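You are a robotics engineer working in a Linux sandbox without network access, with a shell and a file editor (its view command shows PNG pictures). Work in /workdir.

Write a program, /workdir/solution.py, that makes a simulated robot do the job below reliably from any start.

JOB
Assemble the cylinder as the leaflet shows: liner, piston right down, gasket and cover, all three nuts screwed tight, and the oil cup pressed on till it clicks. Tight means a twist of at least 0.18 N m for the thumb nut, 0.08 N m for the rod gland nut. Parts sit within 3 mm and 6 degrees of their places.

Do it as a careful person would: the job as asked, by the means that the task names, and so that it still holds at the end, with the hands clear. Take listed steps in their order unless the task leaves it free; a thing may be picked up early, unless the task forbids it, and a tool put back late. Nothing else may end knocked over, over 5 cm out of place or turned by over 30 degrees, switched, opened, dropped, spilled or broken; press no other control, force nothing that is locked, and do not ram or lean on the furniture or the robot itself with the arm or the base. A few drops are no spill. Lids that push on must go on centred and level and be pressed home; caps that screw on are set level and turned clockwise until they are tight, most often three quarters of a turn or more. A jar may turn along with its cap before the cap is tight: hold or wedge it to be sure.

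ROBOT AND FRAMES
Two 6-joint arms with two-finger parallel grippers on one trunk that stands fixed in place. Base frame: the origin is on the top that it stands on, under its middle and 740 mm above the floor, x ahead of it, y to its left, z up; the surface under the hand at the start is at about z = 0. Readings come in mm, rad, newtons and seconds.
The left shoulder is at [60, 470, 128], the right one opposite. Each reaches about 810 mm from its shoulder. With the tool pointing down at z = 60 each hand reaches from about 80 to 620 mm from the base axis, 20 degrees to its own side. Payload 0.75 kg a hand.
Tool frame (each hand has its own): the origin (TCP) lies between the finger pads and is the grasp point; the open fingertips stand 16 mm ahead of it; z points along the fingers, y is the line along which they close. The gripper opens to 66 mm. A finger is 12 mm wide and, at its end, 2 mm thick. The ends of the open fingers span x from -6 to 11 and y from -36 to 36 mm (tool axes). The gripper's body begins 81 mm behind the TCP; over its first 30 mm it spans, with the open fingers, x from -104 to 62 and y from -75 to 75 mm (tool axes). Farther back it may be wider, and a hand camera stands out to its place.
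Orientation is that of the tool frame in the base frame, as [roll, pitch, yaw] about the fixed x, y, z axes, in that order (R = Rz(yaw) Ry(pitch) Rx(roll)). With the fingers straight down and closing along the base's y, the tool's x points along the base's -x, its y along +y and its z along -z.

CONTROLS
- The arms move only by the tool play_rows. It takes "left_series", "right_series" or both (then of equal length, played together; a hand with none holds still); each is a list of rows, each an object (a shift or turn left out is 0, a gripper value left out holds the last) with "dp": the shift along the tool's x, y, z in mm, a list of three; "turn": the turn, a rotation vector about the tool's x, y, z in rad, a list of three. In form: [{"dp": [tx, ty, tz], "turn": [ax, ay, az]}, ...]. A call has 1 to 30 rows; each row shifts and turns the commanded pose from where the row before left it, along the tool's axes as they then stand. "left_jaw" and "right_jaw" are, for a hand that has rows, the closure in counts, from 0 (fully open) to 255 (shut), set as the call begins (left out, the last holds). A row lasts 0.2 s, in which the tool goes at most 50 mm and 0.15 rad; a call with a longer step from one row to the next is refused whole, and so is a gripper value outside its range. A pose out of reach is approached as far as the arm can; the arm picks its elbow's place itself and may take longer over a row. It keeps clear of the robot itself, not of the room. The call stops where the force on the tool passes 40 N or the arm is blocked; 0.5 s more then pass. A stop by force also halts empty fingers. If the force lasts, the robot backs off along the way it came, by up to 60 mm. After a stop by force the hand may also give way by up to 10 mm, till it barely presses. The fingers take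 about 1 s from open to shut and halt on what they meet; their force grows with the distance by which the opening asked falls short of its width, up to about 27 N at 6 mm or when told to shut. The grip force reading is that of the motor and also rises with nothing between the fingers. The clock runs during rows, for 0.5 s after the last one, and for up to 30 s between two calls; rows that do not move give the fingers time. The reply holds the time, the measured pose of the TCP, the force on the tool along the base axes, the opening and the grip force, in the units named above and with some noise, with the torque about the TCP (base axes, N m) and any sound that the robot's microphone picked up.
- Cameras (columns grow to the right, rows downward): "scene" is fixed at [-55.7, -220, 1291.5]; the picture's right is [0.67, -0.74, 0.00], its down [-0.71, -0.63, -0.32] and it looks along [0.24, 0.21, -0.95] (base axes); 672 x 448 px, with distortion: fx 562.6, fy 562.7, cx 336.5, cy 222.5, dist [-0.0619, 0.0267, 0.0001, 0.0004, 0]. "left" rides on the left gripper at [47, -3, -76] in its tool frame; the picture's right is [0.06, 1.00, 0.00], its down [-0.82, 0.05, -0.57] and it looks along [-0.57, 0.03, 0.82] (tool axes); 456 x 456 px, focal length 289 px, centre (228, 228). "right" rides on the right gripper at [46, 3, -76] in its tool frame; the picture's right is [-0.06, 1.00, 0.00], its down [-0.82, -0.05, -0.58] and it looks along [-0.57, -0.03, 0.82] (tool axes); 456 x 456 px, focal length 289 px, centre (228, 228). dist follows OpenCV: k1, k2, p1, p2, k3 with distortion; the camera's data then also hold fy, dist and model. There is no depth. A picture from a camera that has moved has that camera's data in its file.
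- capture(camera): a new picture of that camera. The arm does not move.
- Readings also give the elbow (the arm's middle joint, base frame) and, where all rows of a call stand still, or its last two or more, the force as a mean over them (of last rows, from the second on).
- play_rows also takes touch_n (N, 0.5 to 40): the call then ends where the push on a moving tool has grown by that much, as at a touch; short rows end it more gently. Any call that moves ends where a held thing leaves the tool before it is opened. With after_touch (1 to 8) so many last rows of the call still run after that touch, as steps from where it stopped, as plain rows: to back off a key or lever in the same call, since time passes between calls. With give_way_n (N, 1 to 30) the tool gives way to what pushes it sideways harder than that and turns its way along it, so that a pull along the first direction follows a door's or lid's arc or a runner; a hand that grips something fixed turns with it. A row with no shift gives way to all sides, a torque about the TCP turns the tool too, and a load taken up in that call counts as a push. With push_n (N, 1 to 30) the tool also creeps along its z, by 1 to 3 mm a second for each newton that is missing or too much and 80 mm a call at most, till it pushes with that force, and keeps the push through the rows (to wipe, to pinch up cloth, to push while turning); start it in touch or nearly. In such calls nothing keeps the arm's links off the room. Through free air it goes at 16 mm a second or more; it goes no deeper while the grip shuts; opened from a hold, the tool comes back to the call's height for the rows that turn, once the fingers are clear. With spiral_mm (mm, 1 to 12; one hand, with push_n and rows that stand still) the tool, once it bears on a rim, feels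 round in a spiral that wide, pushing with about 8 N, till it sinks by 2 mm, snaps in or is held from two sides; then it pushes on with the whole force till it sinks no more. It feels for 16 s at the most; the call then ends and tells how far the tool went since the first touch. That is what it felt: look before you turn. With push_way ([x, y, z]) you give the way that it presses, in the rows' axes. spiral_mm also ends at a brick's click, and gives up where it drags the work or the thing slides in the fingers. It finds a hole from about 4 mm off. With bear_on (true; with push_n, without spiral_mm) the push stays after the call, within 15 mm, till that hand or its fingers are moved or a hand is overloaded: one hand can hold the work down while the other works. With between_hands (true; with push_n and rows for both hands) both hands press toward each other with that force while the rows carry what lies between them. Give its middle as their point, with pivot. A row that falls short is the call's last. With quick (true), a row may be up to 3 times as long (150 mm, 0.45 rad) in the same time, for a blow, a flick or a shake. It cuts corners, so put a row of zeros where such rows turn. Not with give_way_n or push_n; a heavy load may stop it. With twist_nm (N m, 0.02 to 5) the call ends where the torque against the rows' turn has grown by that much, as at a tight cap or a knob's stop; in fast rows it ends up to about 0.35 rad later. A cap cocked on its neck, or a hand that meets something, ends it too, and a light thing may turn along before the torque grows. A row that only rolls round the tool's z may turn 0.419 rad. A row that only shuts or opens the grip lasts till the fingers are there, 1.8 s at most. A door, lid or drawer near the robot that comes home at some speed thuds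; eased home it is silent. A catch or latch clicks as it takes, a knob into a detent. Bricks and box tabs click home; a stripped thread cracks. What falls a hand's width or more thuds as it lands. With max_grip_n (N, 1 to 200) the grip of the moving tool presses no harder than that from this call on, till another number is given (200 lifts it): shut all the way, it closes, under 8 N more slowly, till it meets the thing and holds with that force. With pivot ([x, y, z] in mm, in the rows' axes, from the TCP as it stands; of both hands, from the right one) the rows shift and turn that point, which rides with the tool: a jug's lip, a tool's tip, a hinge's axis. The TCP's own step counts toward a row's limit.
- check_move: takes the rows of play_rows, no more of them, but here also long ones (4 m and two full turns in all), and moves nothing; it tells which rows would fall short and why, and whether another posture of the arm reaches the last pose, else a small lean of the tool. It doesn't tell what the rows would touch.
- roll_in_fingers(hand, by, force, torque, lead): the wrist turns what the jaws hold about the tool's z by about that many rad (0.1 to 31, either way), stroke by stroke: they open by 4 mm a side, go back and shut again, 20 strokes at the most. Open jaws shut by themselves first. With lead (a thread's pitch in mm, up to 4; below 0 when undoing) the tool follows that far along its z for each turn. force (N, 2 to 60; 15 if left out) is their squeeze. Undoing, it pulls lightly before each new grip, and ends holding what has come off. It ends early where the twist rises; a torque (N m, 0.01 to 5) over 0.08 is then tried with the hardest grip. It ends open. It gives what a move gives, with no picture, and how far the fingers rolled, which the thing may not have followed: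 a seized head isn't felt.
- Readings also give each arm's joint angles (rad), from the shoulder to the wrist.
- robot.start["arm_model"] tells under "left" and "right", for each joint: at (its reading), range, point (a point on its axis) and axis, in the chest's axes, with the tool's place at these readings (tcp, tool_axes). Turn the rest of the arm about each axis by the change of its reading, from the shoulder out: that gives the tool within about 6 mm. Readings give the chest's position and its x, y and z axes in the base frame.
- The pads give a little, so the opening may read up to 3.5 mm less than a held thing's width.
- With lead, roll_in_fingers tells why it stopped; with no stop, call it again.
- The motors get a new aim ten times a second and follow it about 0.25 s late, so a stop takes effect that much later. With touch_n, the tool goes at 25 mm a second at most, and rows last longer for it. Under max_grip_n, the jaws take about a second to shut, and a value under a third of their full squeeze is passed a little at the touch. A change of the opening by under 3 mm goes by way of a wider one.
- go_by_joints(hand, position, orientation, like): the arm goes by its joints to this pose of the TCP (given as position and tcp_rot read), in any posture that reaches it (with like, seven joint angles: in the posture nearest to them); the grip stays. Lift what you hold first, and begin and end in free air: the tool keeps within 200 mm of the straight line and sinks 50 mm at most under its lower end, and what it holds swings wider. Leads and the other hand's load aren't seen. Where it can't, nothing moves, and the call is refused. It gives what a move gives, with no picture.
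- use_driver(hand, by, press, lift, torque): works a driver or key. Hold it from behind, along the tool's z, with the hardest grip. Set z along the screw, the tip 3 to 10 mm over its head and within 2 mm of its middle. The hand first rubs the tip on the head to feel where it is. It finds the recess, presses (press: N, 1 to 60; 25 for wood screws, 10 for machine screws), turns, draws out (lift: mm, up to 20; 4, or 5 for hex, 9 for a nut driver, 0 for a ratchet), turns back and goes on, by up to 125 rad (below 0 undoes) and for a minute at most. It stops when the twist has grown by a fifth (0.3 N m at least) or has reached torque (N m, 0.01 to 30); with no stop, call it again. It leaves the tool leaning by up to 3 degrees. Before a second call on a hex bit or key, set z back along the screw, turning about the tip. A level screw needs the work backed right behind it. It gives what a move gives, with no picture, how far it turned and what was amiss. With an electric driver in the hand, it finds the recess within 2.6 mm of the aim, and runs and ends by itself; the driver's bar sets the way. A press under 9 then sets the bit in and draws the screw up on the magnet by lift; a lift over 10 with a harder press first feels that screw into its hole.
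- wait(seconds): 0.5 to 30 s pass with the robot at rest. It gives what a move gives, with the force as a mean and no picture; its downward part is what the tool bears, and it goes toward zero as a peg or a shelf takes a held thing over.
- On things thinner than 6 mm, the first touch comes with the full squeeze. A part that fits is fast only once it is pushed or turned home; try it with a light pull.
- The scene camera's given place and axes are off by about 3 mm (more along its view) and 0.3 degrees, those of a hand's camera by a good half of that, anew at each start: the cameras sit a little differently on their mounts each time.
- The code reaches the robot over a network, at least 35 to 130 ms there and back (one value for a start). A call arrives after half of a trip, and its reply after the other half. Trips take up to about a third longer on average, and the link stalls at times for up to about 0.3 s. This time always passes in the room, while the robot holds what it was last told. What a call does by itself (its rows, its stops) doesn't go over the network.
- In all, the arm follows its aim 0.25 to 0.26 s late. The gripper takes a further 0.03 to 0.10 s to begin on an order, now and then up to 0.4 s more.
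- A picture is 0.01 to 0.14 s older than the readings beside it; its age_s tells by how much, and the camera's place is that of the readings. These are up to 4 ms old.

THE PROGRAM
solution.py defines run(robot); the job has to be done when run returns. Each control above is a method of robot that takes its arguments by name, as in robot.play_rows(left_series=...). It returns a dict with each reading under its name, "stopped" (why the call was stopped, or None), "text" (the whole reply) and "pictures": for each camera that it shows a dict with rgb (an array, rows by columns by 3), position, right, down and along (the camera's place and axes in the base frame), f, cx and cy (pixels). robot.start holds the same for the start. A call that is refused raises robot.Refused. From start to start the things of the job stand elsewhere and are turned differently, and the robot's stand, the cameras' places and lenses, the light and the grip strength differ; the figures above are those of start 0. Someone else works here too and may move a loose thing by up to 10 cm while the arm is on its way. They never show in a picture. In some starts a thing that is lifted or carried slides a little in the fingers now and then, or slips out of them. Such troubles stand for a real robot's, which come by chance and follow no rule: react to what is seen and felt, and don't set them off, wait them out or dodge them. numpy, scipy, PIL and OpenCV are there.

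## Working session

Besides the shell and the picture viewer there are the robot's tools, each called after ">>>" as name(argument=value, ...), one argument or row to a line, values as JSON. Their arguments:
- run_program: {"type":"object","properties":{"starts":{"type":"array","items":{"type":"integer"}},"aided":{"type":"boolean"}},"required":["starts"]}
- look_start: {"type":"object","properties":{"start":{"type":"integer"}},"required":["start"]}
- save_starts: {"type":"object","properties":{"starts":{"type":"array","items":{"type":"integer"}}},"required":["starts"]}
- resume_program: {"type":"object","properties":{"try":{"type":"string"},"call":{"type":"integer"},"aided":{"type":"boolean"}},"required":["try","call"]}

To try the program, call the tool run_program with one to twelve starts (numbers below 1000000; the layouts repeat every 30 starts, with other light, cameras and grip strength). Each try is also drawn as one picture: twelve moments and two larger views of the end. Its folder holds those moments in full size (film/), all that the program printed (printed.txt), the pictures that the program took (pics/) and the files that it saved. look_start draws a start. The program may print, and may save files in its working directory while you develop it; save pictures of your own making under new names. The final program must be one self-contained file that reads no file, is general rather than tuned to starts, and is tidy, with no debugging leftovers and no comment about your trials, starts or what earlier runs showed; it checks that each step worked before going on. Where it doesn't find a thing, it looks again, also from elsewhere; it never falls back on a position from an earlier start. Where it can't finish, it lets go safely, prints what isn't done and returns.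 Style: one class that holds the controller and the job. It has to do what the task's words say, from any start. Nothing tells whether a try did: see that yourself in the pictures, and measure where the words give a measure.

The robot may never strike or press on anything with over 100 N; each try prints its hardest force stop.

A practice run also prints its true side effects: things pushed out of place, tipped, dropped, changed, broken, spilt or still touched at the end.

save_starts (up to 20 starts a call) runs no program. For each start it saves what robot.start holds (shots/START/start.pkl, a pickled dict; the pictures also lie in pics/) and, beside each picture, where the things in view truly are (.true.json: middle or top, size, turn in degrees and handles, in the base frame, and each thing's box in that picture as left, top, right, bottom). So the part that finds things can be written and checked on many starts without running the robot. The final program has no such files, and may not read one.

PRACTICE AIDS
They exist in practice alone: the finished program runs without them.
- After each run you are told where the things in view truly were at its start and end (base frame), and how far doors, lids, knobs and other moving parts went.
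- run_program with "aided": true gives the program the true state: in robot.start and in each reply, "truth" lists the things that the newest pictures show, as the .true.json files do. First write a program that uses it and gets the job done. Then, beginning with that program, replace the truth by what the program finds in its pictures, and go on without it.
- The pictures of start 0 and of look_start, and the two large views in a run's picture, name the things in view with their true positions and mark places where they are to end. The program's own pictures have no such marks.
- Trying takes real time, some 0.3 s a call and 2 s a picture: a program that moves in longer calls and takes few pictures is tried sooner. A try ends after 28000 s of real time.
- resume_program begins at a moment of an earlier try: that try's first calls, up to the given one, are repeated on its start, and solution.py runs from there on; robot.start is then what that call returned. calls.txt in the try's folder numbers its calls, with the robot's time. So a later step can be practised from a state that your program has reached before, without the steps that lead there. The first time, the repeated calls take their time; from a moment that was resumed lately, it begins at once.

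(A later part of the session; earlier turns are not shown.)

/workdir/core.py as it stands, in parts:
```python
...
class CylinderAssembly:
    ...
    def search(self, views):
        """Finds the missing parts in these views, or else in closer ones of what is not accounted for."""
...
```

```bash
cd /workdir && cat src/i_handling.py; cat dropper.py
```

```text
    # ------------------------------------------------------------------------ handling

    def approach(self, arm, frame, goal, end=0.0, tolerance=0.6, way=-Z):
        """Brings a frame fixed in the tool along a way till it is end mm short of the goal, and never
        backs, since the joints jump where they reverse; tells if it arrived within the tolerance."""
        for _ in range(25):
            miss = twist(self.tool(arm) @ frame, goal)
            left = miss[:3] @ way - end
            aside = miss[:3] - (miss[:3] @ way) * way
            off = max(np.linalg.norm(aside), 40 * abs(miss[5]))
            if left < 1 and off < tolerance:
                return left > -2.5
            if left < -1.2:
                return False
            step = np.clip(0.35 * left + 0.3, 0.2, 7)
            stopped = self.steer(arm, frame, np.r_[0.7 * aside + step * way, 0.6 * miss[3:]])
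            if stopped:
                raise Setback(f"the hand was stopped: {stopped}")
        return False

    def sink(self, arm, frame, goal, end, pace):
        """Lowers a frame fixed in the tool toward end mm above the goal, till the hand or what it holds bears
        on something; tells the height."""
        before = np.inf
        for _ in range(60):
            miss = twist(self.tool(arm) @ frame, goal)
            left = -miss[2] - end
            if left < 0.7 or arm.force[2] > (8 if before - left < 1 else 13):
                break
            before = left
            if self.steer(arm, frame, np.r_[0.4 * miss[:2], -min(pace, 0.6 * left + 0.3), 0.4 * miss[3:]]):
                break
        if arm.held:
            self.check_hold(arm)
        return -twist(self.tool(arm) @ frame, goal)[2]

    def holds_part(self, arm):
        return arm.held is not None and -5 < arm.gap - arm.hold.width < 3

    def check_hold(self, arm):
        if not self.holds_part(arm):
            raise Setback(f"the {arm.held.name} is not in the fingers")

    def lose(self, item):
        item.last_seen, item.pose = item.pose[:3, 3], None

    def take(self, item, grasp, pose):
        """Closes a hand on a part."""
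        arm, relative, item.pose = grasp.arm, inverse(grasp.grip), pose
        pads = along(Z, FINGERTIP - grasp.hold.bite)
        self.travel(arm, solve(arm, item.pose @ relative @ along(Z, -STAND_OFF)), FULL_GAP)
        for tolerance in (1.0, 1.2, 1.5, 2.0):
            if not self.sight(arm, item):
                self.lose(item)
                raise Setback(f"the {item.name} is not where it was")
            tool = item.pose @ relative
            self.glide(arm, tool @ along(Z, -32), gap=grasp.hold.gap)
            self.approach(arm, pads, tool @ pads, 16, 2.0, tool[:3, 2])
            if self.sight(arm, item) and np.linalg.norm(twist(tool, item.pose @ relative)[:3]) < 4:
                tool = item.pose @ relative
                if self.approach(arm, pads, tool @ pads, 0, tolerance, tool[:3, 2]):
                    break
            self.glide(arm, self.tool(arm) @ along(Z, -45))
        else:
            raise Setback(f"the hand does not settle on the {item.name}")
        if grasp.hold.bite < 0:
            self.sink(arm, pads, tool @ pads, -10, 1.2)
        self.set_gap(arm, 0)
        arm.held, arm.hold, arm.grip = item, grasp.hold, inverse(self.tool(arm)) @ item.pose
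        arm.grip[1, 3] -= (arm.grip @ grasp.hold.frame)[1, 3]
        self.check_hold(arm)

    def let_go(self, arm, gap):
        """Opens the fingers and draws them off the part."""
        self.set_gap(arm, min(gap, FULL_GAP))
        if arm.held:
            arm.held.pose, arm.held = self.tool(arm) @ arm.grip, None
        self.glide(arm, self.tool(arm) @ along(Z, -26), 6)
        self.glide(arm, self.tool(arm) @ along(Z, -24), gap=FULL_GAP)

    def set_down(self, arm, place):
        """Sets the held part down at a place."""
        item = arm.held
        self.travel(arm, solve(arm, along(Z, LIFT) @ place @ inverse(arm.grip)))
        self.see_grip(arm)
        self.check_hold(arm)
        self.approach(arm, arm.grip, place, 6, 3.0)
        self.sink(arm, arm.grip, place, -2.5, 2)
        self.let_go(arm, arm.hold.width + 14)
        item.pose = place
        if tilt(place) > 0.01 or not self.sight(arm, item):
            self.lose(item)

    def insert(self, arm, item):
        """Carries the held part over its seat and lowers it till it has gone in, or bears on its thread."""
        self.heard.clear()
        self.see_grip(arm)
        costs = self.fit_costs(item, Record(arm=arm, hold=arm.hold, grip=arm.grip, lean=0))
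        if costs.min() == np.inf or item.twist and tilt(DOWN @ arm.grip) > 4 * DEG:
            raise Setback(f"the {item.name} sits askew in the fingers")
        spin = item.spins[costs.argmin()]
        self.travel(arm, solve(arm, along(Z, item.hover) @ self.seat(item) @ spin @ inverse(arm.grip)))
        for tolerance in (0.8, 0.7, 0.6, 0.8, 1.0):
            self.check_hold(arm)
            self.see_grip(arm)
            self.approach(arm, arm.grip, self.seat(item) @ spin, item.entry + 11, 2.0)
            self.see_grip(arm)
            goal = self.seat(item) @ spin
            if self.approach(arm, arm.grip, goal, item.entry + 2, tolerance):
                height = self.sink(arm, arm.grip, goal, item.entry - 6, 2)
                self.see_grip(arm)
                if height < item.entry - 4:
                    self.sink(arm, arm.grip, goal, item.release or -3, 4)
                if "snap" in self.heard or self.has_caught(arm, item):
                    return
            self.glide(arm, along(Z, item.entry + 22) @ goal @ inverse(arm.grip), 6)
        raise Setback(f"the {item.name} does not go in")

    def has_caught(self, arm, item):
        """Whether the held part has gone in. A nut is given a first turn, which is undone if it does not take."""
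        height = self.height(item, self.tool(arm) @ arm.grip, 2 if item.twist else 6)
        if not item.twist or height > item.caught + 2:
            return height < item.caught
        start = arm.joints[5] * arm.senses[5]
        self.roll(arm, SPIN_LIMIT - start, twist_nm=0.08)
        self.see_grip(arm)
        if self.height(item, self.tool(arm) @ arm.grip) < item.caught:
            return True
        self.roll(arm, start - arm.joints[5] * arm.senses[5])
        return False

    def roll(self, arm, angle, pace=0.41, **options):
        """Turns the hand about its own axis; tells the torque that resists at the end."""
        count = int(abs(angle) / pace) + 1
        rows = [{"turn": [0, 0, angle / count]}] * count
        reply = self.note(self.robot.play_rows(**{f"{arm.side}_series": rows}, **options))
        arm.slack[5] = np.sign(angle) * arm.senses[5]
        return np.inf if reply["stopped"] else -forward(arm, arm.joints)[0][:3, 2] @ reply[f"{arm.side}_moment"]

    def centre_on(self, arm, item):
        """Centres the open fingers on a nut that is on its thread."""
        tips = shift([-arm.errors[15], -arm.errors[16], FINGERTIP])
        goal = np.r_[self.seat(item)[:2, 3], item.pose[2, 3] + item.holds[0].height - item.holds[0].bite]
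        for _ in range(6):
            here = self.tool(arm) @ tips
            miss = twist(here, shift(goal) @ swing(here[:3, 2], -Z) @ shift(-here[:3, 3]) @ here)
            if np.linalg.norm(miss[:2]) < 0.9 and -2 < miss[2] < 3:
                break
            self.steer(arm, tips, np.r_[0.7 * miss[:2], 0 if -1 < miss[2] < 2.5 else 0.6 * miss[2], 0.5 * miss[3:]])

    def regrip(self, arm, item):
        """Opens, turns the hand back and shuts it on the nut again; tells the nut's height."""
        self.set_gap(arm, item.holds[0].width + 6.5)
        for _ in range(3):
            self.centre_on(arm, item)
            torque = self.roll(arm, -SPIN_LIMIT - arm.joints[5] * arm.senses[5], twist_nm=0.1)
            height = self.height(item, item.pose) if self.sight(arm, item, 2.0) else np.inf
            if height == np.inf:
                self.lose(item)
                raise Setback(f"the {item.name} is not on its thread")
            if torque < np.inf:
                break
        self.centre_on(arm, item)
        self.set_gap(arm, 0)
        return height

    def screw(self, arm, item):
        """Runs a nut that has caught its thread down stroke by stroke, and then tightens it slowly."""
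        item.pose, arm.held = self.tool(arm) @ arm.grip, None
        torques = [0.04]
        while self.regrip(arm, item) > 2 or torques[-1] < 0.08:
            if len(torques) > 16:
                raise Setback(f"the {item.name} does not run down its thread")
            torques.append(self.roll(arm, SPIN_LIMIT - arm.joints[5] * arm.senses[5], twist_nm=0.08))
        friction, most = np.clip(np.median([torque for torque in torques if torque < 0.08]), 0.02, 0.06), 0
        for _ in range(5):
            before = 0
            for _ in range(7):
                torque = self.roll(arm, 0.1, 0.05) - friction
                if torque == np.inf:
                    break
                most, before = max(most, min(torque, before)), torque
                if most > item.twist + 0.02 and torque > item.twist + 0.06:
                    return
            self.regrip(arm, item)
        if most < item.twist + 0.01:
            raise Setback(f"the {item.name} does not get tight")

    def press(self, arm, item):
        """Presses the cup down on its nipple till it clicks."""
        for force in (10, 14, 18, 24):
            if "snap" in self.heard:
                return
            self.note(self.robot.play_rows(**{f"{arm.side}_series": [{"dp": [0, 0, 0]}] * 6}, push_n=force,
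                                           push_way=(-self.tool(arm)[2, :3]).tolist()))
            arm.slack = np.zeros(6)
        if "snap" not in self.heard:
            raise Setback(f"the {item.name} does not click")

    def check_seat(self, arm, item):
        """Looks whether a part sits in its place, if need be from other sides."""
        item.pose, views = self.seat(item), [self.look(arm)]
        for distances in ([190, 230], [270, 200], []):
            found = self.on_seat(item, views)
            miss = np.linalg.norm(twist(self.seat(item), found.pose)[:3])
            if found.score > 0.64 and found.count > 15 and miss < 2.8 and tilt(found.pose) < 4 * DEG:
                item.pose = found.pose
                return
            views += self.views_of(self.seat(item)[:3, 3] + Z * item.form.high[2], distances, arm, 35 * DEG)
        self.lose(item)
        raise Setback(f"the {item.name} does not sit in its place")

    # ------------------------------------------------------------------------ the job

    def bring(self, item):
        """Brings a part onto its seat, by way of new grips if need be; tells the arm that then holds it,
        or None if the part has fallen into its place."""
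        for _ in range(6):
            if item.pose is None:
                self.find_again(item)
            height = self.height(item, item.pose)
            made_fast = item.twist or item.form is OIL_CUP and "snap" not in self.heard
            if height < 2.5 and not made_fast:
                return None
            grasp, pose, place = self.plan(item)
            arm = grasp.arm
            self.take(item, grasp, pose)
            if made_fast and height < item.caught:
                return arm
            self.glide(arm, along(Z, max(LIFT, item.hover - height)) @ item.pose @ inverse(arm.grip), 6)
            self.check_hold(arm)
            if place is None:
                self.insert(arm, item)
                return arm
            self.set_down(arm, place)
        raise Setback(f"the {item.name} does not come to stand within reach")

    def install(self, item):
        """Fits a part, makes it fast and checks it."""
        arm = self.bring(item)
        if arm:
            if item.twist:
                self.screw(arm, item)
            elif item.form is OIL_CUP:
                self.press(arm, item)
            self.let_go(arm, arm.hold.width + 8)
            self.check_seat(arm, item)
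        item.fitted = True

    def recover(self):
        """After a setback, sets down what a hand holds, and brings the hands up clear of everything."""
        for arm in self.arms:
            if arm.parked:
                continue
            item = arm.held
            if self.holds_part(arm):
                self.glide(arm, along(Z, np.clip(150 - (self.tool(arm) @ arm.grip)[2, 3], 0, 90)) @ self.tool(arm), 8)
            if self.holds_part(arm):
                self.see_grip(arm)
                places, tolls, _ = self.free_places(item)
                places = np.vstack([item.pose[None], places])[:, None] @ item.spins
                costs = self.pick_costs(item, Record(arm=arm, hold=arm.hold, grip=arm.grip), places)
                costs += np.r_[20 * (tilt(item.pose) > 3 * DEG), tolls][:, None]
                self.set_down(arm, places.reshape(-1, 4, 4)[costs.argmin()])
            else:
                self.let_go(arm, arm.gap + 10)
                if item:
                    self.lose(item)
            self.glide(arm, along(Z, np.clip(140 - self.tool(arm)[2, 3], 0, 90)) @ self.tool(arm))

    def attempt(self, step, *arguments, tries=6):
        """Runs a step, and again after each setback; tells if it succeeded."""
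        for _ in range(tries):
            try:
                step(*arguments)
                return True
            except (Setback, ValueError, self.robot.Refused) as trouble:
                print(f"Setback: {trouble}.")
                if step != self.recover and self.casting is not None:
                    self.attempt(self.recover, tries=3)
        return False

    def run(self):
        if self.attempt(self.survey, tries=2):
            for item in self.parts:
                if not self.attempt(self.install, item):
                    break
        for arm in self.arms:
            if not arm.parked:
                self.attempt(self.park, arm, tries=2)
        left = [item.name for item in self.parts if not item.fitted]
        print("Not done: " + ", ".join(left) + "." if left else "The cylinder is assembled.")


def run(robot):
    CylinderAssembly(robot).run()
"""practice harness: lets each part fall once on its way, to exercise the search and the new grips"""
from tracer import *
class Enough(Exception): pass
class D(T):
    only=None
    def insert(s,arm,item):
        f=s.see_grip(arm)
        costs=s.fit_costs(item,Record(arm=arm,hold=arm.hold,grip=arm.grip,lean=0))
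        if costs.min()==np.inf or item.twist and tilt(DOWN@arm.grip)>4*DEG: raise Setback('askew')
        if s.dropped: raise Enough
        s.dropped=True;rng=s.rng
        goal=solve(arm,along(Z,item.hover)@s.seat(item)@item.spins[costs.argmin()]@inverse(arm.grip))
        for margin,detours in((22,0),(22,60),(13,0),(13,120),(6,120)):
            route=s.find_route(arm,goal,arm.gap,margin,detours)
            if route is not None: break
        fine,gone=spaced(arm,route);P=resampled(fine,gone,np.linspace(0,gone[-1],int(gone[-1]/32)+3)[1:])
        xy=(true_pose(arm,P)@arm.grip)[:,:2,3];far=np.linalg.norm(xy-s.casting[:2,3],axis=1)>(50 if item.seat[2]>71 else 0)
        k=rng.integers(1,max(far.sum(),2))
        s.follow(arm,P[:k]);s.log('DROP at',(s.tool(arm)@arm.grip)[:3,3].round(),'casting',s.casting[:3,3].round())
        s.follow(arm,P[k:k+2],gap=min(arm.hold.width+12,66));raise Setback('dropped')
    def find_again(s,item):
        try: super().find_again(item)
        finally:
            s.log('  truly',[(t['centre'],t['tilt'],t['yaw']) for t in s.alltruth.get(item.name,{}).values()],'found',None if item.pose is None else (carry(item.pose,[Z*item.form.high[2]/2])[0].round(),round(tilt(item.pose)/DEG)))
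    def look(s,arm):
        v=super().look(arm)
        for k,t in enumerate(s.truth):
            if t['name'] in NAMES:
                d=s.alltruth.setdefault(NAMES[t['name']],{})
                if 'thumb' not in t['name']: d[0]=t
                else:
                    d[tuple(np.round(np.array(t['centre'])/8))]=t
                    while len(d)>3: d.pop(next(iter(d)))
        return v
    def exercise(s,item):
        s.save('%d'%[p is item for p in s.parts].index(True))
        try: s.bring(item);s.result='fell into place'
        except Enough: s.result='ok'
    def run(s):
        s.alltruth={};s.rng=np.random.default_rng(int(s.robot.start['pictures']['scene']['rgb'].sum())%100000)
        s.attempt(s.survey,tries=2)
        for k in s.only or s.rng.permutation(8):
            item=s.all[k] if hasattr(s,'all') else setattr(s,'all',list(s.parts)) or s.all[k]
            s.dropped=False;n=s.robot.n;ok=s.attempt(s.exercise,item,tries=4)
            s.log('RESULT',item.name,s.result if ok else 'FAILED',s.robot.n-n,'calls')
            if ok and s.result=='ok': s.attempt(s.recover,tries=2)
            if item.pose is None and ok: s.attempt(s.find_again,item,tries=1)
            if item.pose is None: s.parts=[p for p in s.parts if p is not item]
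        s.log('end')
def run(robot):
    import contextlib
    with open('log.txt','w') as f, contextlib.redirect_stdout(f):
        try:
            j=D(robot)
            if os.path.exists('/workdir/only.txt'): j.only=[int(k) for k in open('/workdir/only.txt').read().split()]
            j.run()
        except Exception: traceback.print_exc(file=f)
    lines=open('log.txt').read().splitlines()
    print('; '.join([l.split('RESULT')[-1][:90] for l in lines if any(k in l for k in('RESULT','Error'))]))
```

```bash
cd /workdir && ls runs | tail -14 && for d in runs/031*; do echo "## $d"; grep -cE "" $d/log.txt; grep -E "Setback|STOPPED|RIG|Error|slow|weak" $d/log.txt | cut -c1-140; done; cat tracer.py
```

```text
030_start14
030_start15
031_start17
031_start18
031_start20
031_start26
031_start29
031_start36
031_start41
031_start42
031_start43
031_start44
031_start45
031_start7
## runs/031_start17
256
Setback: the liner is not where it was.
## runs/031_start18
252
Setback: the piston is not in the fingers.
## runs/031_start20
277
#280 349 STOPPED stopped in row 8 (left hand): the held thing left the tool; the commanded pose is now the measured one
Setback: the arm was stopped on its way: stopped in row 8 (left hand): the held thing left the tool; the commanded pose is now the measured 
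## runs/031_start26
239
Setback: the liner is not where it was.
## runs/031_start29
272
## runs/031_start36
242
Setback: the liner is not where it was.
## runs/031_start41
280
## runs/031_start42
235
Setback: the thumb nut is not where it was.
## runs/031_start43
286
#61 122 STOPPED stopped in row 7 (left hand): the held thing left the tool; the commanded pose is now the measured one
Setback: the liner is not in the fingers.
#164 250 STOPPED stopped in row 7 (left hand): the held thing left the tool; the commanded pose is now the measured one
Setback: the piston is not in the fingers.
Setback: the gland nut is not where it was.
## runs/031_start44
241
## runs/031_start45
291
## runs/031_start7
263
Setback: the thumb nut is not where it was.
"""logging subclass of the real program"""
from dev import *
import traceback,os
def things(r):
    t=r.get('truth') or [];return t['things'] if isinstance(t,dict) else t
class T(CylinderAssembly):
    npic=0;truth=[];last=7
    def __init__(s,robot): super().__init__(Counted(robot))
    def log(s,*a): print('#%d %.0f'%(s.robot.n,s.reply['time']),*a,flush=True)
    def note(s,r):
        s.reply=r
        if r.get('heard'): s.log('HEARD',r['heard'])
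        if r.get('stopped') and 'torque' not in r['stopped']: s.log('STOPPED',r['stopped'][:150])
        return super().note(r)
    def look(s,arm):
        v=super().look(arm);s.view=v;s.truth=things(s.robot.last);s.keep(arm,v);g=v.gauge;e=twist(s.casting,g.pose)
        s.gtext='g%.2f/%d'%(g.score,g.count)
        if g.count>30 and g.score<.68: s.log('  weak gauge',s.gtext,tw(e))
        return v
    def keep(s,arm,v):
        with open('views.pkl','ab') as f: pickle.dump(dict(n=s.robot.n,side=arm.side,pose=v.pose,joints=v.joints,focal=v.focal,centre=v.centre,free=np.packbits(v.free),png=cv2.imencode('.png',v.rgb)[1],casting=s.casting,truth=s.truth),f)
    def pic(s,tag):
        s.npic+=1
        its=[(a.held.form,s.tool(a)@a.grip) for a in s.arms if a.held]+[(CASTING,along(Z,0)@s.casting)]+s.standing()
        cv2.imwrite(f'd{s.npic:03d}.jpg',draw(s.view,its,2,None,flip=False,text=tag));return 'd%d'%s.npic
    def err(s,item,pose):
        c=carry(pose,[[0,0,item.form.high[2]/2]])[0];ts=[t for t in s.truth if NAMES.get(t['name'])==item.name]
        if not ts: return ''
        t=min(ts,key=lambda t:np.linalg.norm(t['centre']-c));return 'vs truth %s T%.0f/%d'%((c-t['centre']-s.bias()).round(1),tilt(pose)/DEG,t['tilt'])
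    def bias(s):
        if not hasattr(s,'rig0'):
            t=[t for t in things(s.robot.start) if 'gasket' in t['name']];s.rig0=s.casting[:3,3]-(np.array([t[0]['centre'][0]+40,t[0]['centre'][1]-245,9]) if t else s.casting[:3,3])
        return s.rig0
    def find_again(s,item): s.log('find again',item.name,item.last_seen);super().find_again(item)
    def move_casting(s,pose): s.log('RIG MOVED',tw(twist(s.casting,pose)));super().move_casting(pose)
    def sight(s,arm,item,*a):
        old=item.pose;fits=[];f0=core.fit
        def spy(views,forms,*b,**k):
            f=f0(views,forms,*b,**k)
            if forms[0] is item.form: fits.append('%.2f/%d'%(f.score,f.count))
            return f
        core.fit=spy
        try: r=super().sight(arm,item,*a)
        finally: core.fit=f0
        s.log('  sight',r,fits,s.gtext,tw(twist(old,item.pose)),s.err(item,item.pose),s.pic('sight'));return r
    def see_grip(s,arm):
        old=arm.grip;f=super().see_grip(arm);s.log('  grip %.2f/%d'%(f.score,f.count),s.gtext,tw(twist(old,f.pose)),'gap',arm.gap,s.err(arm.held,s.tool(arm)@arm.grip),s.pic('grip'));return f
    def approach(s,arm,frame,goal,end=0.,tolerance=.6,way=-Z):
        n=s.robot.n;s.steps=[];r=super().approach(arm,frame,goal,end,tolerance,way);e=twist(goal,s.tool(arm)@frame);e[:3]+=end*way
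        s.log('  approach',end.__round__(1),r,s.robot.n-n,'steps',tw(e),'F',arm.force)
        if not r: print('      ',' '.join(s.steps))
        return r
    steps=[]
    def steer(s,arm,frame,by,**o):
        a=s.tool(arm)@frame;r=super().steer(arm,frame,by,**o);d=twist(a,s.tool(arm)@frame)
        s.steps.append('(%.1f %.1f %.1f>%.1f %.1f %.1f F%.0f)'%(*by[:3],*d[:3],arm.force[2]));return r
    def sink(s,arm,frame,goal,end,pace):
        n=s.robot.n;s.steps=[];r=super().sink(arm,frame,goal,end,pace);s.log('  sink to %.1f:'%end,s.robot.n-n,'steps',tw(twist(goal,s.tool(arm)@frame)),'F',arm.force,[x.split('F')[1][:-1] for x in s.steps[-6:]]);return r
    def centre_on(s,arm,item):
        n=s.robot.n;tips=shift([-arm.errors[15], -arm.errors[16], FINGERTIP]);way=item.holds[0]
        f=lambda:((s.tool(arm)@tips)[:3,3]-np.r_[s.seat(item)[:2,3],item.pose[2,3]+way.height-way.bite]).round(1)
        a=f();super().centre_on(arm,item)
        if s.robot.n>n: s.log('  centre',a,'->',f(),s.robot.n-n)
    def on_seat(s,item,views):
        f=super().on_seat(item,views);s.log('  on seat %.2f/%d'%(f.score,f.count),len(views),tw(twist(s.seat(item),f.pose)),s.err(item,f.pose),s.pic('seat'));return f
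    def examine(s,item,views):
        old=item.pose;super().examine(item,views);s.log('  examine',item.name,*(['REJECTED',old[:3,3]] if item.pose is None else [tw(twist(old,item.pose)),s.err(item,item.pose)]),s.pic('examine'))
    def locate(s,views,places=()):
        t=time.process_time();sought=s.missing();super().locate(views,places)
        if len(sought)==1: s.log('  locate %.0fs'%(time.process_time()-t),len(views),len(places),[(p.name,None if p.pose is None else (p.pose[:3,3].round(),round(tilt(p.pose)/DEG))) for p in sought])
    def roll(s,arm,angle,pace=.41,**o):
        r=super().roll(arm,angle,pace,**o)
        if angle>0 or r==np.inf: s.log('  roll %.2f -> %.3f'%(angle,r),'spin %.2f'%arm.joints[5],'F',arm.force,'gap',arm.gap)
        return r
    def regrip(s,arm,item):
        n=s.robot.n;r=super().regrip(arm,item);s.log('  height %.2f'%r,s.robot.n-n,'calls',[t['yaw'] for t in s.truth if NAMES.get(t['name'])==item.name and np.linalg.norm(t['centre'][:2]-item.pose[:2,3])<15]);return r
    def has_caught(s,arm,item):
        r=super().has_caught(arm,item);s.log('  caught',r,twist(s.seat(item),s.tool(arm)@arm.grip)[:3]);return r
    def plan(s,item):
        t=time.process_time();g,pose,place=super().plan(item);s.log('plan',item.name,g.arm.side,g.hold.height,round(g.lean/DEG),'tilt %.0f'%(tilt(pose)/DEG),None if place is None else (place[:3,3],tilt(place)/DEG),'%.0fs'%(time.process_time()-t));return g,pose,place
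    def try_travel(s,arm,goal,*a,**k):
        t=time.process_time();r=super().try_travel(arm,goal,*a,**k);t=time.process_time()-t
        if t>5 or not r: s.log('  slow route %.0fs'%t,r,arm.side,(arm.joints/DEG).round(),(goal/DEG).round())
        return r
    def search(s,views):
        t=time.process_time();sought=s.missing();super().search(views)
        s.log('search %.0fs'%(time.process_time()-t),[(p.name,None if p.pose is None else (p.pose[:3,3].round(),round(tilt(p.pose)/DEG))) for p in sought])
    def set_gap(s,arm,gap,**o):
        super().set_gap(arm,gap,**o)
        if gap==0 and abs(arm.gap-25)>2: s.log('  shut',arm.gap)
    def recover(s): s.log('recover');super().recover()
    def install(s,item):
        s.save('%d'%[p is item for p in s.parts].index(True));super().install(item);s.log('DONE',item.name)
        if item is s.parts[s.last] and s.last<7: raise KeyboardInterrupt
    def save(s,tag):
        d={k:v for k,v in vars(s).items() if k not in('robot','view')};d['calls']=s.robot.n
        pickle.dump(d,open(f'state_{s.robot.n}.pkl','wb'));s.log('=== part',tag)
    @classmethod
    def resume(c,robot,path):
        s=c.__new__(c);d=pickle.load(open(path,'rb'));s.robot=Counted(robot,d.pop('calls'));vars(s).update(d);fresh=parts_list()
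        for old,new in zip(s.parts,fresh):
            for k in('pose','fitted','last_seen'): setattr(new,k,getattr(old,k))
        s.parts=fresh
        if 'left_position' in robot.start: s.note(robot.start)
        s.survey=lambda:None;inst=s.install;s.install=lambda it:None if it.fitted else inst(it)
        s.save=lambda tag:(pickle.dump({**{k:v for k,v in vars(s).items() if k not in('robot','view','survey','install','save')},'calls':s.robot.n},open(f'state_{s.robot.n}.pkl','wb')),s.log('=== part',tag))
        return s
def run(robot):
    import io,contextlib
    spec=open('/workdir/resume.txt').read().strip() if os.path.exists('/workdir/resume.txt') else ''
    real=sys.stdout
    with open('log.txt','w') as f, contextlib.redirect_stdout(f):
        try:
            j=T.resume(robot,spec.split()[0]) if spec else T(robot)
            if len(spec.split())>1: j.last=int(spec.split()[1])
            j.run()
        except KeyboardInterrupt: print('stopped early\n')
        except Exception: traceback.print_exc(file=f)
    lines=open('log.txt').read().splitlines()
    print('\n'.join([l[:170] for l in lines if any(k in l for k in('Setback','STOPPED','RIG','Error','Not done','assembled','thud'))][:14]+lines[-2:-1]))
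```

```bash
cd /workdir && for d in runs/031*; do echo "## $d"; python3 - "$d" <<'E'
import sys,re
L=open(sys.argv[1]+'/log.txt').read().splitlines()
cur=[];out=[]
for l in L:
    m=re.search(r'roll (-?[\d.]+) -> (\S+)',l)
    if m: cur.append(('%s'%m.group(2)) if m.group(1)=='0.10' else ('B' if m.group(1).startswith('-') else '['+m.group(2)+']'))
    if 'DONE' in l and 'nut' in l: print('  ',l.split('DONE')[1],' '.join(cur));cur=[]
    if 'DONE oil' in l: print('   time',l.split()[:2])
E
done; ls runs/031_start7
```

```text
## runs/031_start17
    thumb nut [0.028] [0.009] [0.030] [0.042] [0.030] [0.014] [inf] 0.139 0.197 0.307 0.244 0.148 0.286
    thumb nut [0.058] [0.029] [0.047] [-0.007] [0.029] [-0.030] [inf] 0.210 0.203 0.288 0.368
    gland nut [-0.004] [0.024] [0.006] [inf] 0.170 0.148 0.160 0.231
   time ['#732', '942']
## runs/031_start18
    thumb nut [0.034] [0.017] [0.053] [0.056] [0.006] [0.047] [inf] 0.285 0.341
    thumb nut [0.028] [0.001] [0.010] [0.070] [0.087] [0.038] [inf] 0.086 0.084 0.166 0.243 0.272 0.191 0.192 0.356
    gland nut [0.029] [0.053] [0.028] [inf] 0.165 0.210
   time ['#734', '980']
## runs/031_start20
    thumb nut [0.010] [0.036] [0.069] [0.016] [-0.022] [0.023] [inf] 0.125 0.203 0.303 0.263 0.224 0.079 0.218 0.205 0.166 0.147 0.266 0.191 0.126 0.224 0.263 0.180 0.090 0.207 0.232 0.163 0.115 0.294
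    thumb nut [0.046] [0.012] [0.007] [0.049] [-0.002] [0.018] [inf] 0.162 0.244 0.223 0.187 0.139 0.272
    gland nut [0.029] [0.058] [0.052] [inf] 0.205 0.201
   time ['#777', '1007']
## runs/031_start26
    thumb nut [0.049] [-0.006] [0.039] [0.019] [0.034] [0.057] [inf] 0.192 0.323 0.193 0.143 0.311 0.441
    thumb nut [0.021] [0.057] [0.035] [0.060] [0.035] [-0.001] [inf] 0.273 0.148 0.128 0.307 0.288
    gland nut [0.009] [0.078] [-0.000] [inf] 0.158 0.111 0.222 0.408
   time ['#667', '879']
## runs/031_start29
    thumb nut [0.061] [0.053] [0.080] [0.018] [0.069] [0.040] [inf] 0.210 0.091 0.180 0.220 0.210 0.170 0.040 0.219 0.179 0.109 0.229 0.249 0.131 0.171 0.290 0.189 0.119 0.209 0.259 0.281 0.142 0.208 0.210 0.110 0.161 0.330
    thumb nut [0.046] [-0.002] [-0.013] [0.010] [0.049] [0.051] [inf] 0.199 0.281 0.262 0.079 0.109 0.301
    gland nut [-0.051] [-0.032] [0.010] [inf] 0.130 0.189
   time ['#742', '969']
## runs/031_start36
    thumb nut [0.017] [0.065] [0.024] [0.060] [0.050] [-0.012] [inf] 0.165 0.135 0.220 0.275 0.325
    thumb nut [-0.001] [0.015] [0.043] [0.028] [0.003] [0.016] [inf] 0.303 0.244 0.204 0.162 0.345
    gland nut [-0.038] [0.011] [0.022] [inf] 0.141 0.149 0.166
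   time ['#702', '928']
## runs/031_start41
    thumb nut [0.011] [-0.003] [0.043] [0.030] [0.030] [0.046] [0.154] 0.223 0.235 0.325 0.338
    thumb nut [0.058] [0.064] [0.060] [0.031] [0.008] [0.050] [inf] 0.242 0.115 0.194 0.324 0.220 0.179 0.164 0.246 0.156 0.197 0.376 0.357
    gland nut [0.039] [0.024] [0.030] [inf] 0.137 0.194
   time ['#792', '1043']
## runs/031_start42
    thumb nut [0.047] [0.033] [0.043] [0.023] [0.024] [0.016] [inf] 0.158 0.212 0.221 0.292 0.359
    thumb nut [-0.031] [0.002] [0.016] [0.022] [0.026] [0.045] [inf] 0.204 0.200 0.339 0.326
    gland nut [0.010] [0.017] [-0.001] [inf] 0.142 0.164
   time ['#676', '962']
## runs/031_start43
    thumb nut [0.040] [0.065] [0.051] [0.054] [0.028] [0.022] [inf] 0.288 0.217 0.177 0.354 0.410
    thumb nut [0.029] [-0.004] [0.003] [0.027] [0.008] [0.047] [inf] 0.214 0.225 0.293
    gland nut [0.047] [0.066] [0.014] [inf] 0.169 0.200
   time ['#826', '1084']
## runs/031_start44
    thumb nut [0.051] [0.021] [0.038] [0.012] [0.023] [0.043] [inf] 0.238 0.250 0.289
    thumb nut [0.025] [0.043] [0.056] [0.035] [0.011] [0.068] [inf] 0.125 0.176 0.229 0.244 0.292
    gland nut [0.020] [0.040] [0.021] [inf] 0.182 0.261
   time ['#718', '945']
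## runs/031_start45
    thumb nut [0.055] [0.026] [0.023] [0.030] [0.051] [0.034] [inf] 0.279 0.254 0.349
    thumb nut [0.017] [0.031] [0.005] [0.049] [-0.026] [0.051] [inf] 0.174 0.146 0.195 0.183 0.155 0.176 0.298 0.195 0.117 0.156 0.185 0.152 0.126 0.208 0.208 0.129 0.140 0.293 0.206 0.135 0.211 0.166 0.080 0.114 0.247 0.203 0.154 0.162 0.222 0.195 0.139 0.244 0.246 0.165 0.220
    gland nut [0.061] [0.046] [0.008] [inf] 0.164 0.181
   time ['#798', '1028']
## runs/031_start7
    thumb nut [0.004] [-0.014] [0.048] [0.037] [0.040] [-0.018] [inf] 0.200 0.132 0.307 0.345
    thumb nut [0.022] [0.018] [0.038] [0.015] [-0.013] [0.061] [inf] 0.189 0.238 0.288
    gland nut [0.003] [-0.018] [0.035] [inf] 0.155 0.128 0.202 0.187
   time ['#780', '1034']
calls.txt
d001.jpg
d002.jpg
d003.jpg
d004.jpg
d005.jpg
d006.jpg
d007.jpg
d008.jpg
d009.jpg
d010.jpg
d011.jpg
d012.jpg
d013.jpg
d014.jpg
d015.jpg
d016.jpg
d017.jpg
d018.jpg
d019.jpg
d020.jpg
d021.jpg
d022.jpg
d023.jpg
d024.jpg
d025.jpg
d026.jpg
d027.jpg
d028.jpg
d029.jpg
d030.jpg
d031.jpg
d032.jpg
d033.jpg
d034.jpg
d035.jpg
d036.jpg
d037.jpg
d038.jpg
d039.jpg
d040.jpg
d041.jpg
d042.jpg
d043.jpg
d044.jpg
d045.jpg
d046.jpg
d047.jpg
d048.jpg
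d049.jpg
d050.jpg
d051.jpg
d052.jpg
d053.jpg
d054.jpg
d055.jpg
d056.jpg
d057.jpg
d058.jpg
d059.jpg
d060.jpg
d061.jpg
d062.jpg
d063.jpg
d064.jpg
d065.jpg
d066.jpg
d067.jpg
d068.jpg
d069.jpg
d070.jpg
d071.jpg
d072.jpg
d073.jpg
d074.jpg
d075.jpg
d076.jpg
d077.jpg
d078.jpg
d079.jpg
d080.jpg
d081.jpg
d082.jpg
d083.jpg
d084.jpg
d085.jpg
d086.jpg
d087.jpg
d088.jpg
d089.jpg
d090.jpg
d091.jpg
d092.jpg
d093.jpg
film
film.png
log.txt
pics
printed.txt
solution.py
state_111.pkl
state_175.pkl
state_227.pkl
state_284.pkl
state_319.pkl
state_455.pkl
state_54.pkl
state_586.pkl
state_727.pkl
views.pkl
```

```bash
cd /workdir; cat runs/031_start45/printed.txt; grep -nE "roll|height|centre" runs/031_start45/log.txt | sed -n 14,90p | cut -c1-150
```

```text
The cylinder is assembled.
#798 1028 DONE oil cup
121:#422 540   height 2.34 6 calls [-18.0]
122:#423 546   roll 5.70 -> 0.051 spin 2.84 F [0.6 1.  1.2] gap 25.0
124:#428 553   height 1.55 5 calls [17.0]
125:#429 559   roll 5.69 -> 0.034 spin 2.84 F [3.7 8.2 1.9] gap 25.2
127:#435 567   centre [-0.  -0.3  3. ] -> [-0.1 -0.5  0.1] 2
128:#436 568   height 0.48 7 calls [54.0]
129:#437 572   roll 5.69 -> inf spin 1.15 F [0.5 3.  1.2] gap 25.0
131:#442 579   height -0.05 5 calls [178.0]
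132:#443 580   roll 0.10 -> 0.279 spin -2.78 F [-1.4 -3.8 -1.3] gap 24.8
133:#444 581   roll 0.10 -> 0.254 spin -2.69 F [ 0.9  1.9 -0.3] gap 24.9
134:#445 582   roll 0.10 -> 0.349 spin -2.59 F [-0.7 -3.5  0.3] gap 24.9
150:#495 647   roll 5.54 -> 0.017 spin 2.85 F [-3.7 -8.   8.4] gap 24.8
153:#501 652   centre [-0.5  1.4 -5.8] -> [-0.3  0.6 -0.8] 3
155:#506 659   centre [ 1.   0.6 -1.1] -> [-0.   0.1 -1.3] 2
156:#507 660   height 5.30 10 calls [164.0]
157:#508 664   roll 5.70 -> 0.031 spin 2.84 F [2.1 4.2 0.7] gap 24.8
159:#515 673   centre [ 0.8 -0.6  1.8] -> [0.8 0.2 0.3] 3
160:#516 674   height 4.63 8 calls [-163.0]
161:#517 678   roll 5.70 -> 0.005 spin 2.84 F [-1.1 -4.2 -0.4] gap 24.8
163:#522 686   height 3.54 5 calls [-125.0]
164:#523 690   roll 5.70 -> 0.049 spin 2.84 F [-1.6 -1.  -0.2] gap 25.2
165:#526 693   centre [1.  0.3 1.2] -> [ 0.6 -0.4  1.3] 2
167:#532 701   centre [-1.3  0.1 -0.8] -> [ 0.7 -0.1  0. ] 3
168:#533 702   height 2.96 10 calls [-90.0]
169:#534 707   roll 5.70 -> -0.026 spin 2.84 F [ 2.6  8.2 -0.1] gap 24.5
170:#537 710   centre [ 1.5 -0.4  0.6] -> [ 0.4 -0.3  1.8] 2
172:#541 716   centre [-0.2 -0.7  5. ] -> [-0.2  0.5  0.6] 1
173:#542 717   height 2.45 8 calls [-58.0]
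174:#543 721   roll 5.70 -> 0.051 spin 2.84 F [ 1.6  2.4 -2.8] gap 24.7
176:#549 729   centre [-0.7 -0.7  2.2] -> [ 0.3 -0.1 -0.2] 2
177:#550 730   height 1.66 7 calls [-23.0]
178:#551 735   roll 5.70 -> inf spin 1.29 F [1.  3.6 2.6] gap 24.9
179:#553 737   centre [-1.1  0.3 -0.9] -> [ 0.5 -0.4 -0.9] 1
181:#558 743   centre [ 1.  -0.8  0.5] -> [ 0.  -0.4  0.5] 2
182:#559 744   height 0.22 8 calls [99.0]
183:#560 745   roll 0.10 -> 0.174 spin -2.76 F [ 0.2 -2.4 -0.1] gap 24.9
184:#561 746   roll 0.10 -> 0.146 spin -2.66 F [-0.7 -1.3 -1. ] gap 24.9
185:#562 748   roll 0.10 -> 0.195 spin -2.58 F [-4.  -8.7  0.5] gap 24.8
186:#563 749   roll 0.10 -> 0.183 spin -2.47 F [-0.8 -2.8  0.1] gap 24.8
187:#564 750   roll 0.10 -> 0.155 spin -2.36 F [-0.6 -4.6  0.3] gap 24.8
188:#565 752   roll 0.10 -> 0.176 spin -2.27 F [-1.2 -5.5  0.2] gap 24.8
189:#566 753   roll 0.10 -> 0.298 spin -2.17 F [ 0.8 -2.5  0.3] gap 24.9
191:#572 758   centre [-0.9  0.8  0. ] -> [-0.8 -0.   0.1] 2
192:#573 760   height 0.51 7 calls [97.0]
193:#574 761   roll 0.10 -> 0.195 spin -2.78 F [-2.7 -6.3 -0.4] gap 24.9
194:#575 762   roll 0.10 -> 0.117 spin -2.67 F [-2.2 -5.9 -0.2] gap 25.1
195:#576 763   roll 0.10 -> 0.156 spin -2.58 F [-1.1 -3.6 -0.8] gap 24.7
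196:#577 765   roll 0.10 -> 0.185 spin -2.49 F [-1.2 -4.1 -0.3] gap 24.7
197:#578 766   roll 0.10 -> 0.152 spin -2.38 F [1.7 2.2 1.7] gap 24.8
198:#579 767   roll 0.10 -> 0.126 spin -2.27 F [-1.1 -3.2 -0.6] gap 24.8
199:#580 768   roll 0.10 -> 0.208 spin -2.18 F [-1.9 -4.1 -0.4] gap 24.8
201:#585 773   height 0.12 5 calls [96.0]
202:#586 775   roll 0.10 -> 0.208 spin -2.78 F [-1.8 -2.9  0.3] gap 25.3
203:#587 776   roll 0.10 -> 0.129 spin -2.66 F [-2.5 -6.7 -0.7] gap 24.9
204:#588 777   roll 0.10 -> 0.140 spin -2.57 F [ 0.1 -3.3 -0.2] gap 24.7
205:#589 778   roll 0.10 -> 0.293 spin -2.48 F [-2.1 -7.5 -0.2] gap 24.9
206:#590 780   roll 0.10 -> 0.206 spin -2.37 F [-2.4 -6.7  0.2] gap 24.9
207:#591 781   roll 0.10 -> 0.135 spin -2.26 F [-2.2 -5.   0.8] gap 24.6
208:#592 782   roll 0.10 -> 0.211 spin -2.17 F [-0.2 -1.6  0.1] gap 24.8
210:#598 788   centre [ 1.5 -0.3 -0.5] -> [ 0.6  0.1 -0.5] 2
211:#599 789   height 0.39 7 calls [94.0]
212:#600 790   roll 0.10 -> 0.166 spin -2.77 F [2.9 3.1 0.5] gap 25.1
213:#601 791   roll 0.10 -> 0.080 spin -2.66 F [3.5 7.1 2.8] gap 25.0
214:#602 793   roll 0.10 -> 0.114 spin -2.56 F [0.1 0.3 0.5] gap 24.7
215:#603 794   roll 0.10 -> 0.247 spin -2.48 F [ 1.4  0.5 -0.3] gap 24.7
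216:#604 795   roll 0.10 -> 0.203 spin -2.37 F [ 1.5  0.1 -0.3] gap 24.7
217:#605 796   roll 0.10 -> 0.154 spin -2.26 F [0.3 0.2 0.6] gap 24.7
218:#606 798   roll 0.10 -> 0.162 spin -2.17 F [ 0.8 -0.3 -0.5] gap 24.7
220:#613 804   centre [-2.1 -0.3  0.2] -> [0.1 0.3 0.4] 3
221:#614 805   height -0.12 8 calls [93.0]
222:#615 806   roll 0.10 -> 0.222 spin -2.79 F [1.3 4.3 3.3] gap 25.2
223:#616 808   roll 0.10 -> 0.195 spin -2.68 F [-0.6 -2.1  0.7] gap 25.2
224:#617 809   roll 0.10 -> 0.139 spin -2.58 F [0.3 2.8 1.1] gap 24.7
225:#618 810   roll 0.10 -> 0.244 spin -2.49 F [-0.2  1.4  1.8] gap 25.0
226:#619 811   roll 0.10 -> 0.246 spin -2.39 F [-2.4 -4.1  1.6] gap 24.7
227:#620 812   roll 0.10 -> 0.165 spin -2.28 F [-1.  -0.9 -0.7] gap 24.7
228:#621 814   roll 0.10 -> 0.220 spin -2.18 F [0.1 3.7 0.8] gap 24.7
```

```bash
cd /workdir && for d in runs/02[3-8]* runs/031*; do [ -f $d/log.txt ] || continue; if grep -qE "left the tool|not in the fingers" $d/log.txt && ! grep -q DROP $d/log.txt; then echo "## $d"; grep -E -B3 -A1 "left the tool|not in the fingers" $d/log.txt | grep -vE "^--|recover" | cut -c1-130 | sed 's/  */ /g'; fi; done | head -70
```

```text
## runs/024_start2
#155 217 approach 16 True 5 steps [-1.24 1.01 0.89 | 0.18 0.03 -0.30] F [-2.1 0.6 2.6]
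#156 217 sight True ['0.90/122'] g0.81/183 [-0.04 0.07 0.10 | 0.01 -0.00 -0.04] vs truth [-1.2 0.6 0.4] T0/0 d19
#162 223 approach 0 True 6 steps [0.50 0.17 -1.06 | -0.00 -0.04 -0.15] F [-0.2 -0.2 1.9]
#164 227 STOPPED stopped in row 8 (left hand): the held thing left the tool; the commanded pose is now the measured one
Setback: the gasket is not in the fingers.
#181 255 approach 16 True 6 steps [-0.74 0.34 0.28 | 0.21 0.26 -0.07] F [-1.1 1.3 1.5]
#182 255 sight True ['0.90/121'] g0.82/201 [-0.05 0.06 -0.01 | 0.01 -0.00 0.01] vs truth [-1.6 0.8 0.4] T0/0 d21
#187 260 approach 0 True 5 steps [0.32 0.79 0.22 | 0.09 -0.03 0.15] F [0.9 0.6 3.3]
Setback: the gasket is not in the fingers.
#204 289 approach 16 True 5 steps [-0.56 -0.26 0.50 | 0.30 0.21 -0.14] F [-1.4 -1.1 3.3]
#205 289 sight True ['0.90/121'] g0.81/200 [-0.06 0.07 0.06 | 0.01 -0.00 -0.01] vs truth [-1.7 0.9 0.3] T0/0 d23
#210 294 approach 0 True 5 steps [-0.62 0.49 -0.54 | 0.13 0.20 -0.07] F [-0.1 0.4 3.5]
Setback: the gasket is not in the fingers.
## runs/028_start35
#251 314 approach 0 True 6 steps [0.01 0.18 0.52 | -0.08 -0.01 0.03] F [ 1.5 -0.6 4.3]
#252 316 shut 21.4
#255 319 grip 0.80/135 g0.82/9 [-0.25 0.06 -0.05 | 0.05 -0.65 -0.18] gap 21.4 vs truth [0.4 0.1 0.7] T0/0 d27
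#256 323 STOPPED stopped in row 15 (left hand): the held thing left the tool; the commanded pose is now the measured one
Setback: the arm was stopped on its way: stopped in row 15 (left hand): the held thing left the tool; the commanded pose is now th
## runs/028_start36
#390 469 approach 0 True 6 steps [-0.22 -0.08 0.32 | 0.10 -0.03 -0.07] F [-3.8 2.4 2.7]
#391 471 shut 20.9
#394 474 grip 0.76/135 g0.86/14 [-0.04 0.10 0.21 | 0.20 -0.10 -0.19] gap 20.9 vs truth [ 0.7 -0.3 0.8] T0/1 d37
#395 479 STOPPED stopped in row 21 (left hand): the held thing left the tool; the commanded pose is now the measured one
Setback: the arm was stopped on its way: stopped in row 21 (left hand): the held thing left the tool; the commanded pose is now th
## runs/028_start42
#51 122 sight True ['0.75/117'] g0.77/264 [-0.22 0.24 0.49 | -0.01 -0.00 -0.00] vs truth [-0.3 0.3 0.3] T0/0 d2
#55 126 approach 0 True 4 steps [-0.62 0.64 0.52 | 0.30 0.30 0.05] F [-2.1 2.2 2.7]
#56 127 shut 37.5
Setback: the liner is not in the fingers.
#158 261 sight True ['0.74/73'] g0.82/215 [0.72 -0.14 -0.74 | 0.00 -0.83 -0.00] vs truth [ 2.7 -1. 1.7] T7/0 d14
#164 267 approach 0 True 6 steps [-0.56 0.09 -0.10 | 0.24 0.08 -0.08] F [-1.5 4.8 2.8]
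#165 268 shut 54.7
Setback: the liner is not in the fingers.
#187 300 sight True ['0.74/73'] g0.80/218 [0.49 -0.65 -0.87 | -0.45 -0.63 -0.00] vs truth [ 2.7 -1.5 1.4] T6/0 d16
#192 305 approach 0 True 5 steps [-0.04 -0.42 0.87 | -0.12 -0.06 -0.21] F [ 1.2 -1.6 4.4]
#193 307 shut 54.7
Setback: the liner is not in the fingers.
#215 338 sight True ['0.73/73'] g0.81/211 [0.62 -0.06 -0.81 | -0.17 -0.61 -0.00] vs truth [ 2.7 -1. 1.6] T6/0 d18
#226 348 approach 0 True 11 steps [0.27 0.40 0.27 | -0.57 -0.18 -0.19] F [-3.1 11. -1.3]
#227 350 shut 54.5
Setback: the liner is not in the fingers.
#252 384 sight True ['0.75/73'] g0.80/211 [0.53 0.26 -0.61 | -0.01 -0.53 -0.00] vs truth [ 2.2 -1.1 2.1] T6/0 d20
#262 393 approach 0 True 10 steps [-0.29 0.09 0.48 | -0.41 -0.20 0.04] F [-3.6 10.4 -2.4]
#263 395 shut 54.7
Setback: the liner is not in the fingers.
## runs/031_start18
#124 203 sight True ['0.76/113'] g0.85/97 [-0.33 0.10 0.26 | 0.00 -0.02 -0.00] vs truth [-0.9 1.1 0.3] T0/0 d10
#129 208 approach 0 True 5 steps [-0.29 -0.10 0.79 | -0.31 -0.15 -0.04] F [ 0.5 -0.1 3.7]
#130 209 shut 7.3
Setback: the piston is not in the fingers.
## runs/031_start20
#275 342 approach 0 True 8 steps [-0.04 0.33 -0.02 | 1.11 0.83 0.06] F [-2.8 3.3 1.3]
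#276 343 shut 21.1
#279 346 grip 0.78/132 g0.00/0 [-0.18 0.22 0.36 | -0.09 -0.33 -0.10] gap 21.1 vs truth [ 2. 0.6 -0.1] T1/1 d28
#280 349 STOPPED stopped in row 8 (left hand): the held thing left the tool; the commanded pose is now the measured one
Setback: the arm was stopped on its way: stopped in row 8 (left hand): the held thing left the tool; the commanded pose is now the
## runs/031_start43
#52 112 sight True ['0.81/120'] g0.80/341 [0.19 0.06 -0.23 | 0.02 0.00 0.00] vs truth [-0.5 0. 0.2] T0/0 d2
#59 119 approach 0 True 7 steps [0.14 -0.53 -0.85 | 0.03 0.16 0.10] F [ 0.2 -0.9 2. ]
#60 120 shut 37.4
#61 122 STOPPED stopped in row 7 (left hand): the held thing left the tool; the commanded pose is now the measured one
Setback: the liner is not in the fingers.
#157 242 sight True ['0.83/112'] g0.84/154 [-0.09 0.07 0.27 | 0.00 -0.01 -0.00] vs truth [-0.1 0.2 0.3] T0/0 d15
#162 246 approach 0 True 5 steps [-0.05 -0.02 0.86 | -0.09 -0.02 0.07] F [-2.9 4.1 1.6]
#163 248 shut 6.9
#164 250 STOPPED stopped in row 7 (left hand): the held thing left the tool; the commanded pose is now the measured one
Setback: the piston is not in the fingers.
```

```bash
cd /workdir && awk 'length>120{print FILENAME": "FNR": "length}' src/*.py; python3 -m pyflakes core.py 2>&1 | head; python3 - <<'E'
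import re,ast
s=open('/workdir/core.py').read()
t=ast.parse(s)
names=[n.name for n in ast.walk(t) if isinstance(n,ast.FunctionDef)]+[x.id for n in t.body if isinstance(n,ast.Assign) for x in n.targets if isinstance(x,ast.Name)]
print([n for n in names if len(re.findall(r'\b'+n+r'\b',s))<2])
print([n.name for n in ast.walk(t) if isinstance(n,ast.FunctionDef) and not ast.get_docstring(n)])
E
```

```text
src/b_shapes.py: 98: 125
src/c_vision.py: 147: 123
src/c_vision.py: 196: 122
src/d_kinematics.py: 6: 124
src/d_kinematics.py: 71: 122
src/e_parts.py: 10: 121
src/g_looking.py: 84: 127
src/g_looking.py: 90: 123
src/g_looking.py: 253: 121
src/h_planning.py: 27: 122
src/h_planning.py: 59: 121
python3.13: No module named pyflakes
['__init__']
['unit', 'shift', 'turn', 'about', 'along', 'inverse', 'twisted', 'tilt', 'piece', 'shape', 'edge', 'line', 'arc', 'ring', 'hole', 'cone', 'box', 'make_view', 'project', 'is_free', 'evidence', 'resampled', 'parts_list', 'jaw_counts', 'run', '__init__', 'make_arm', 'tool', 'set_gap', 'fixtures', 'missing', 'seat', 'holds_part', 'check_hold', 'lose', 'run', 'is_clear']
```

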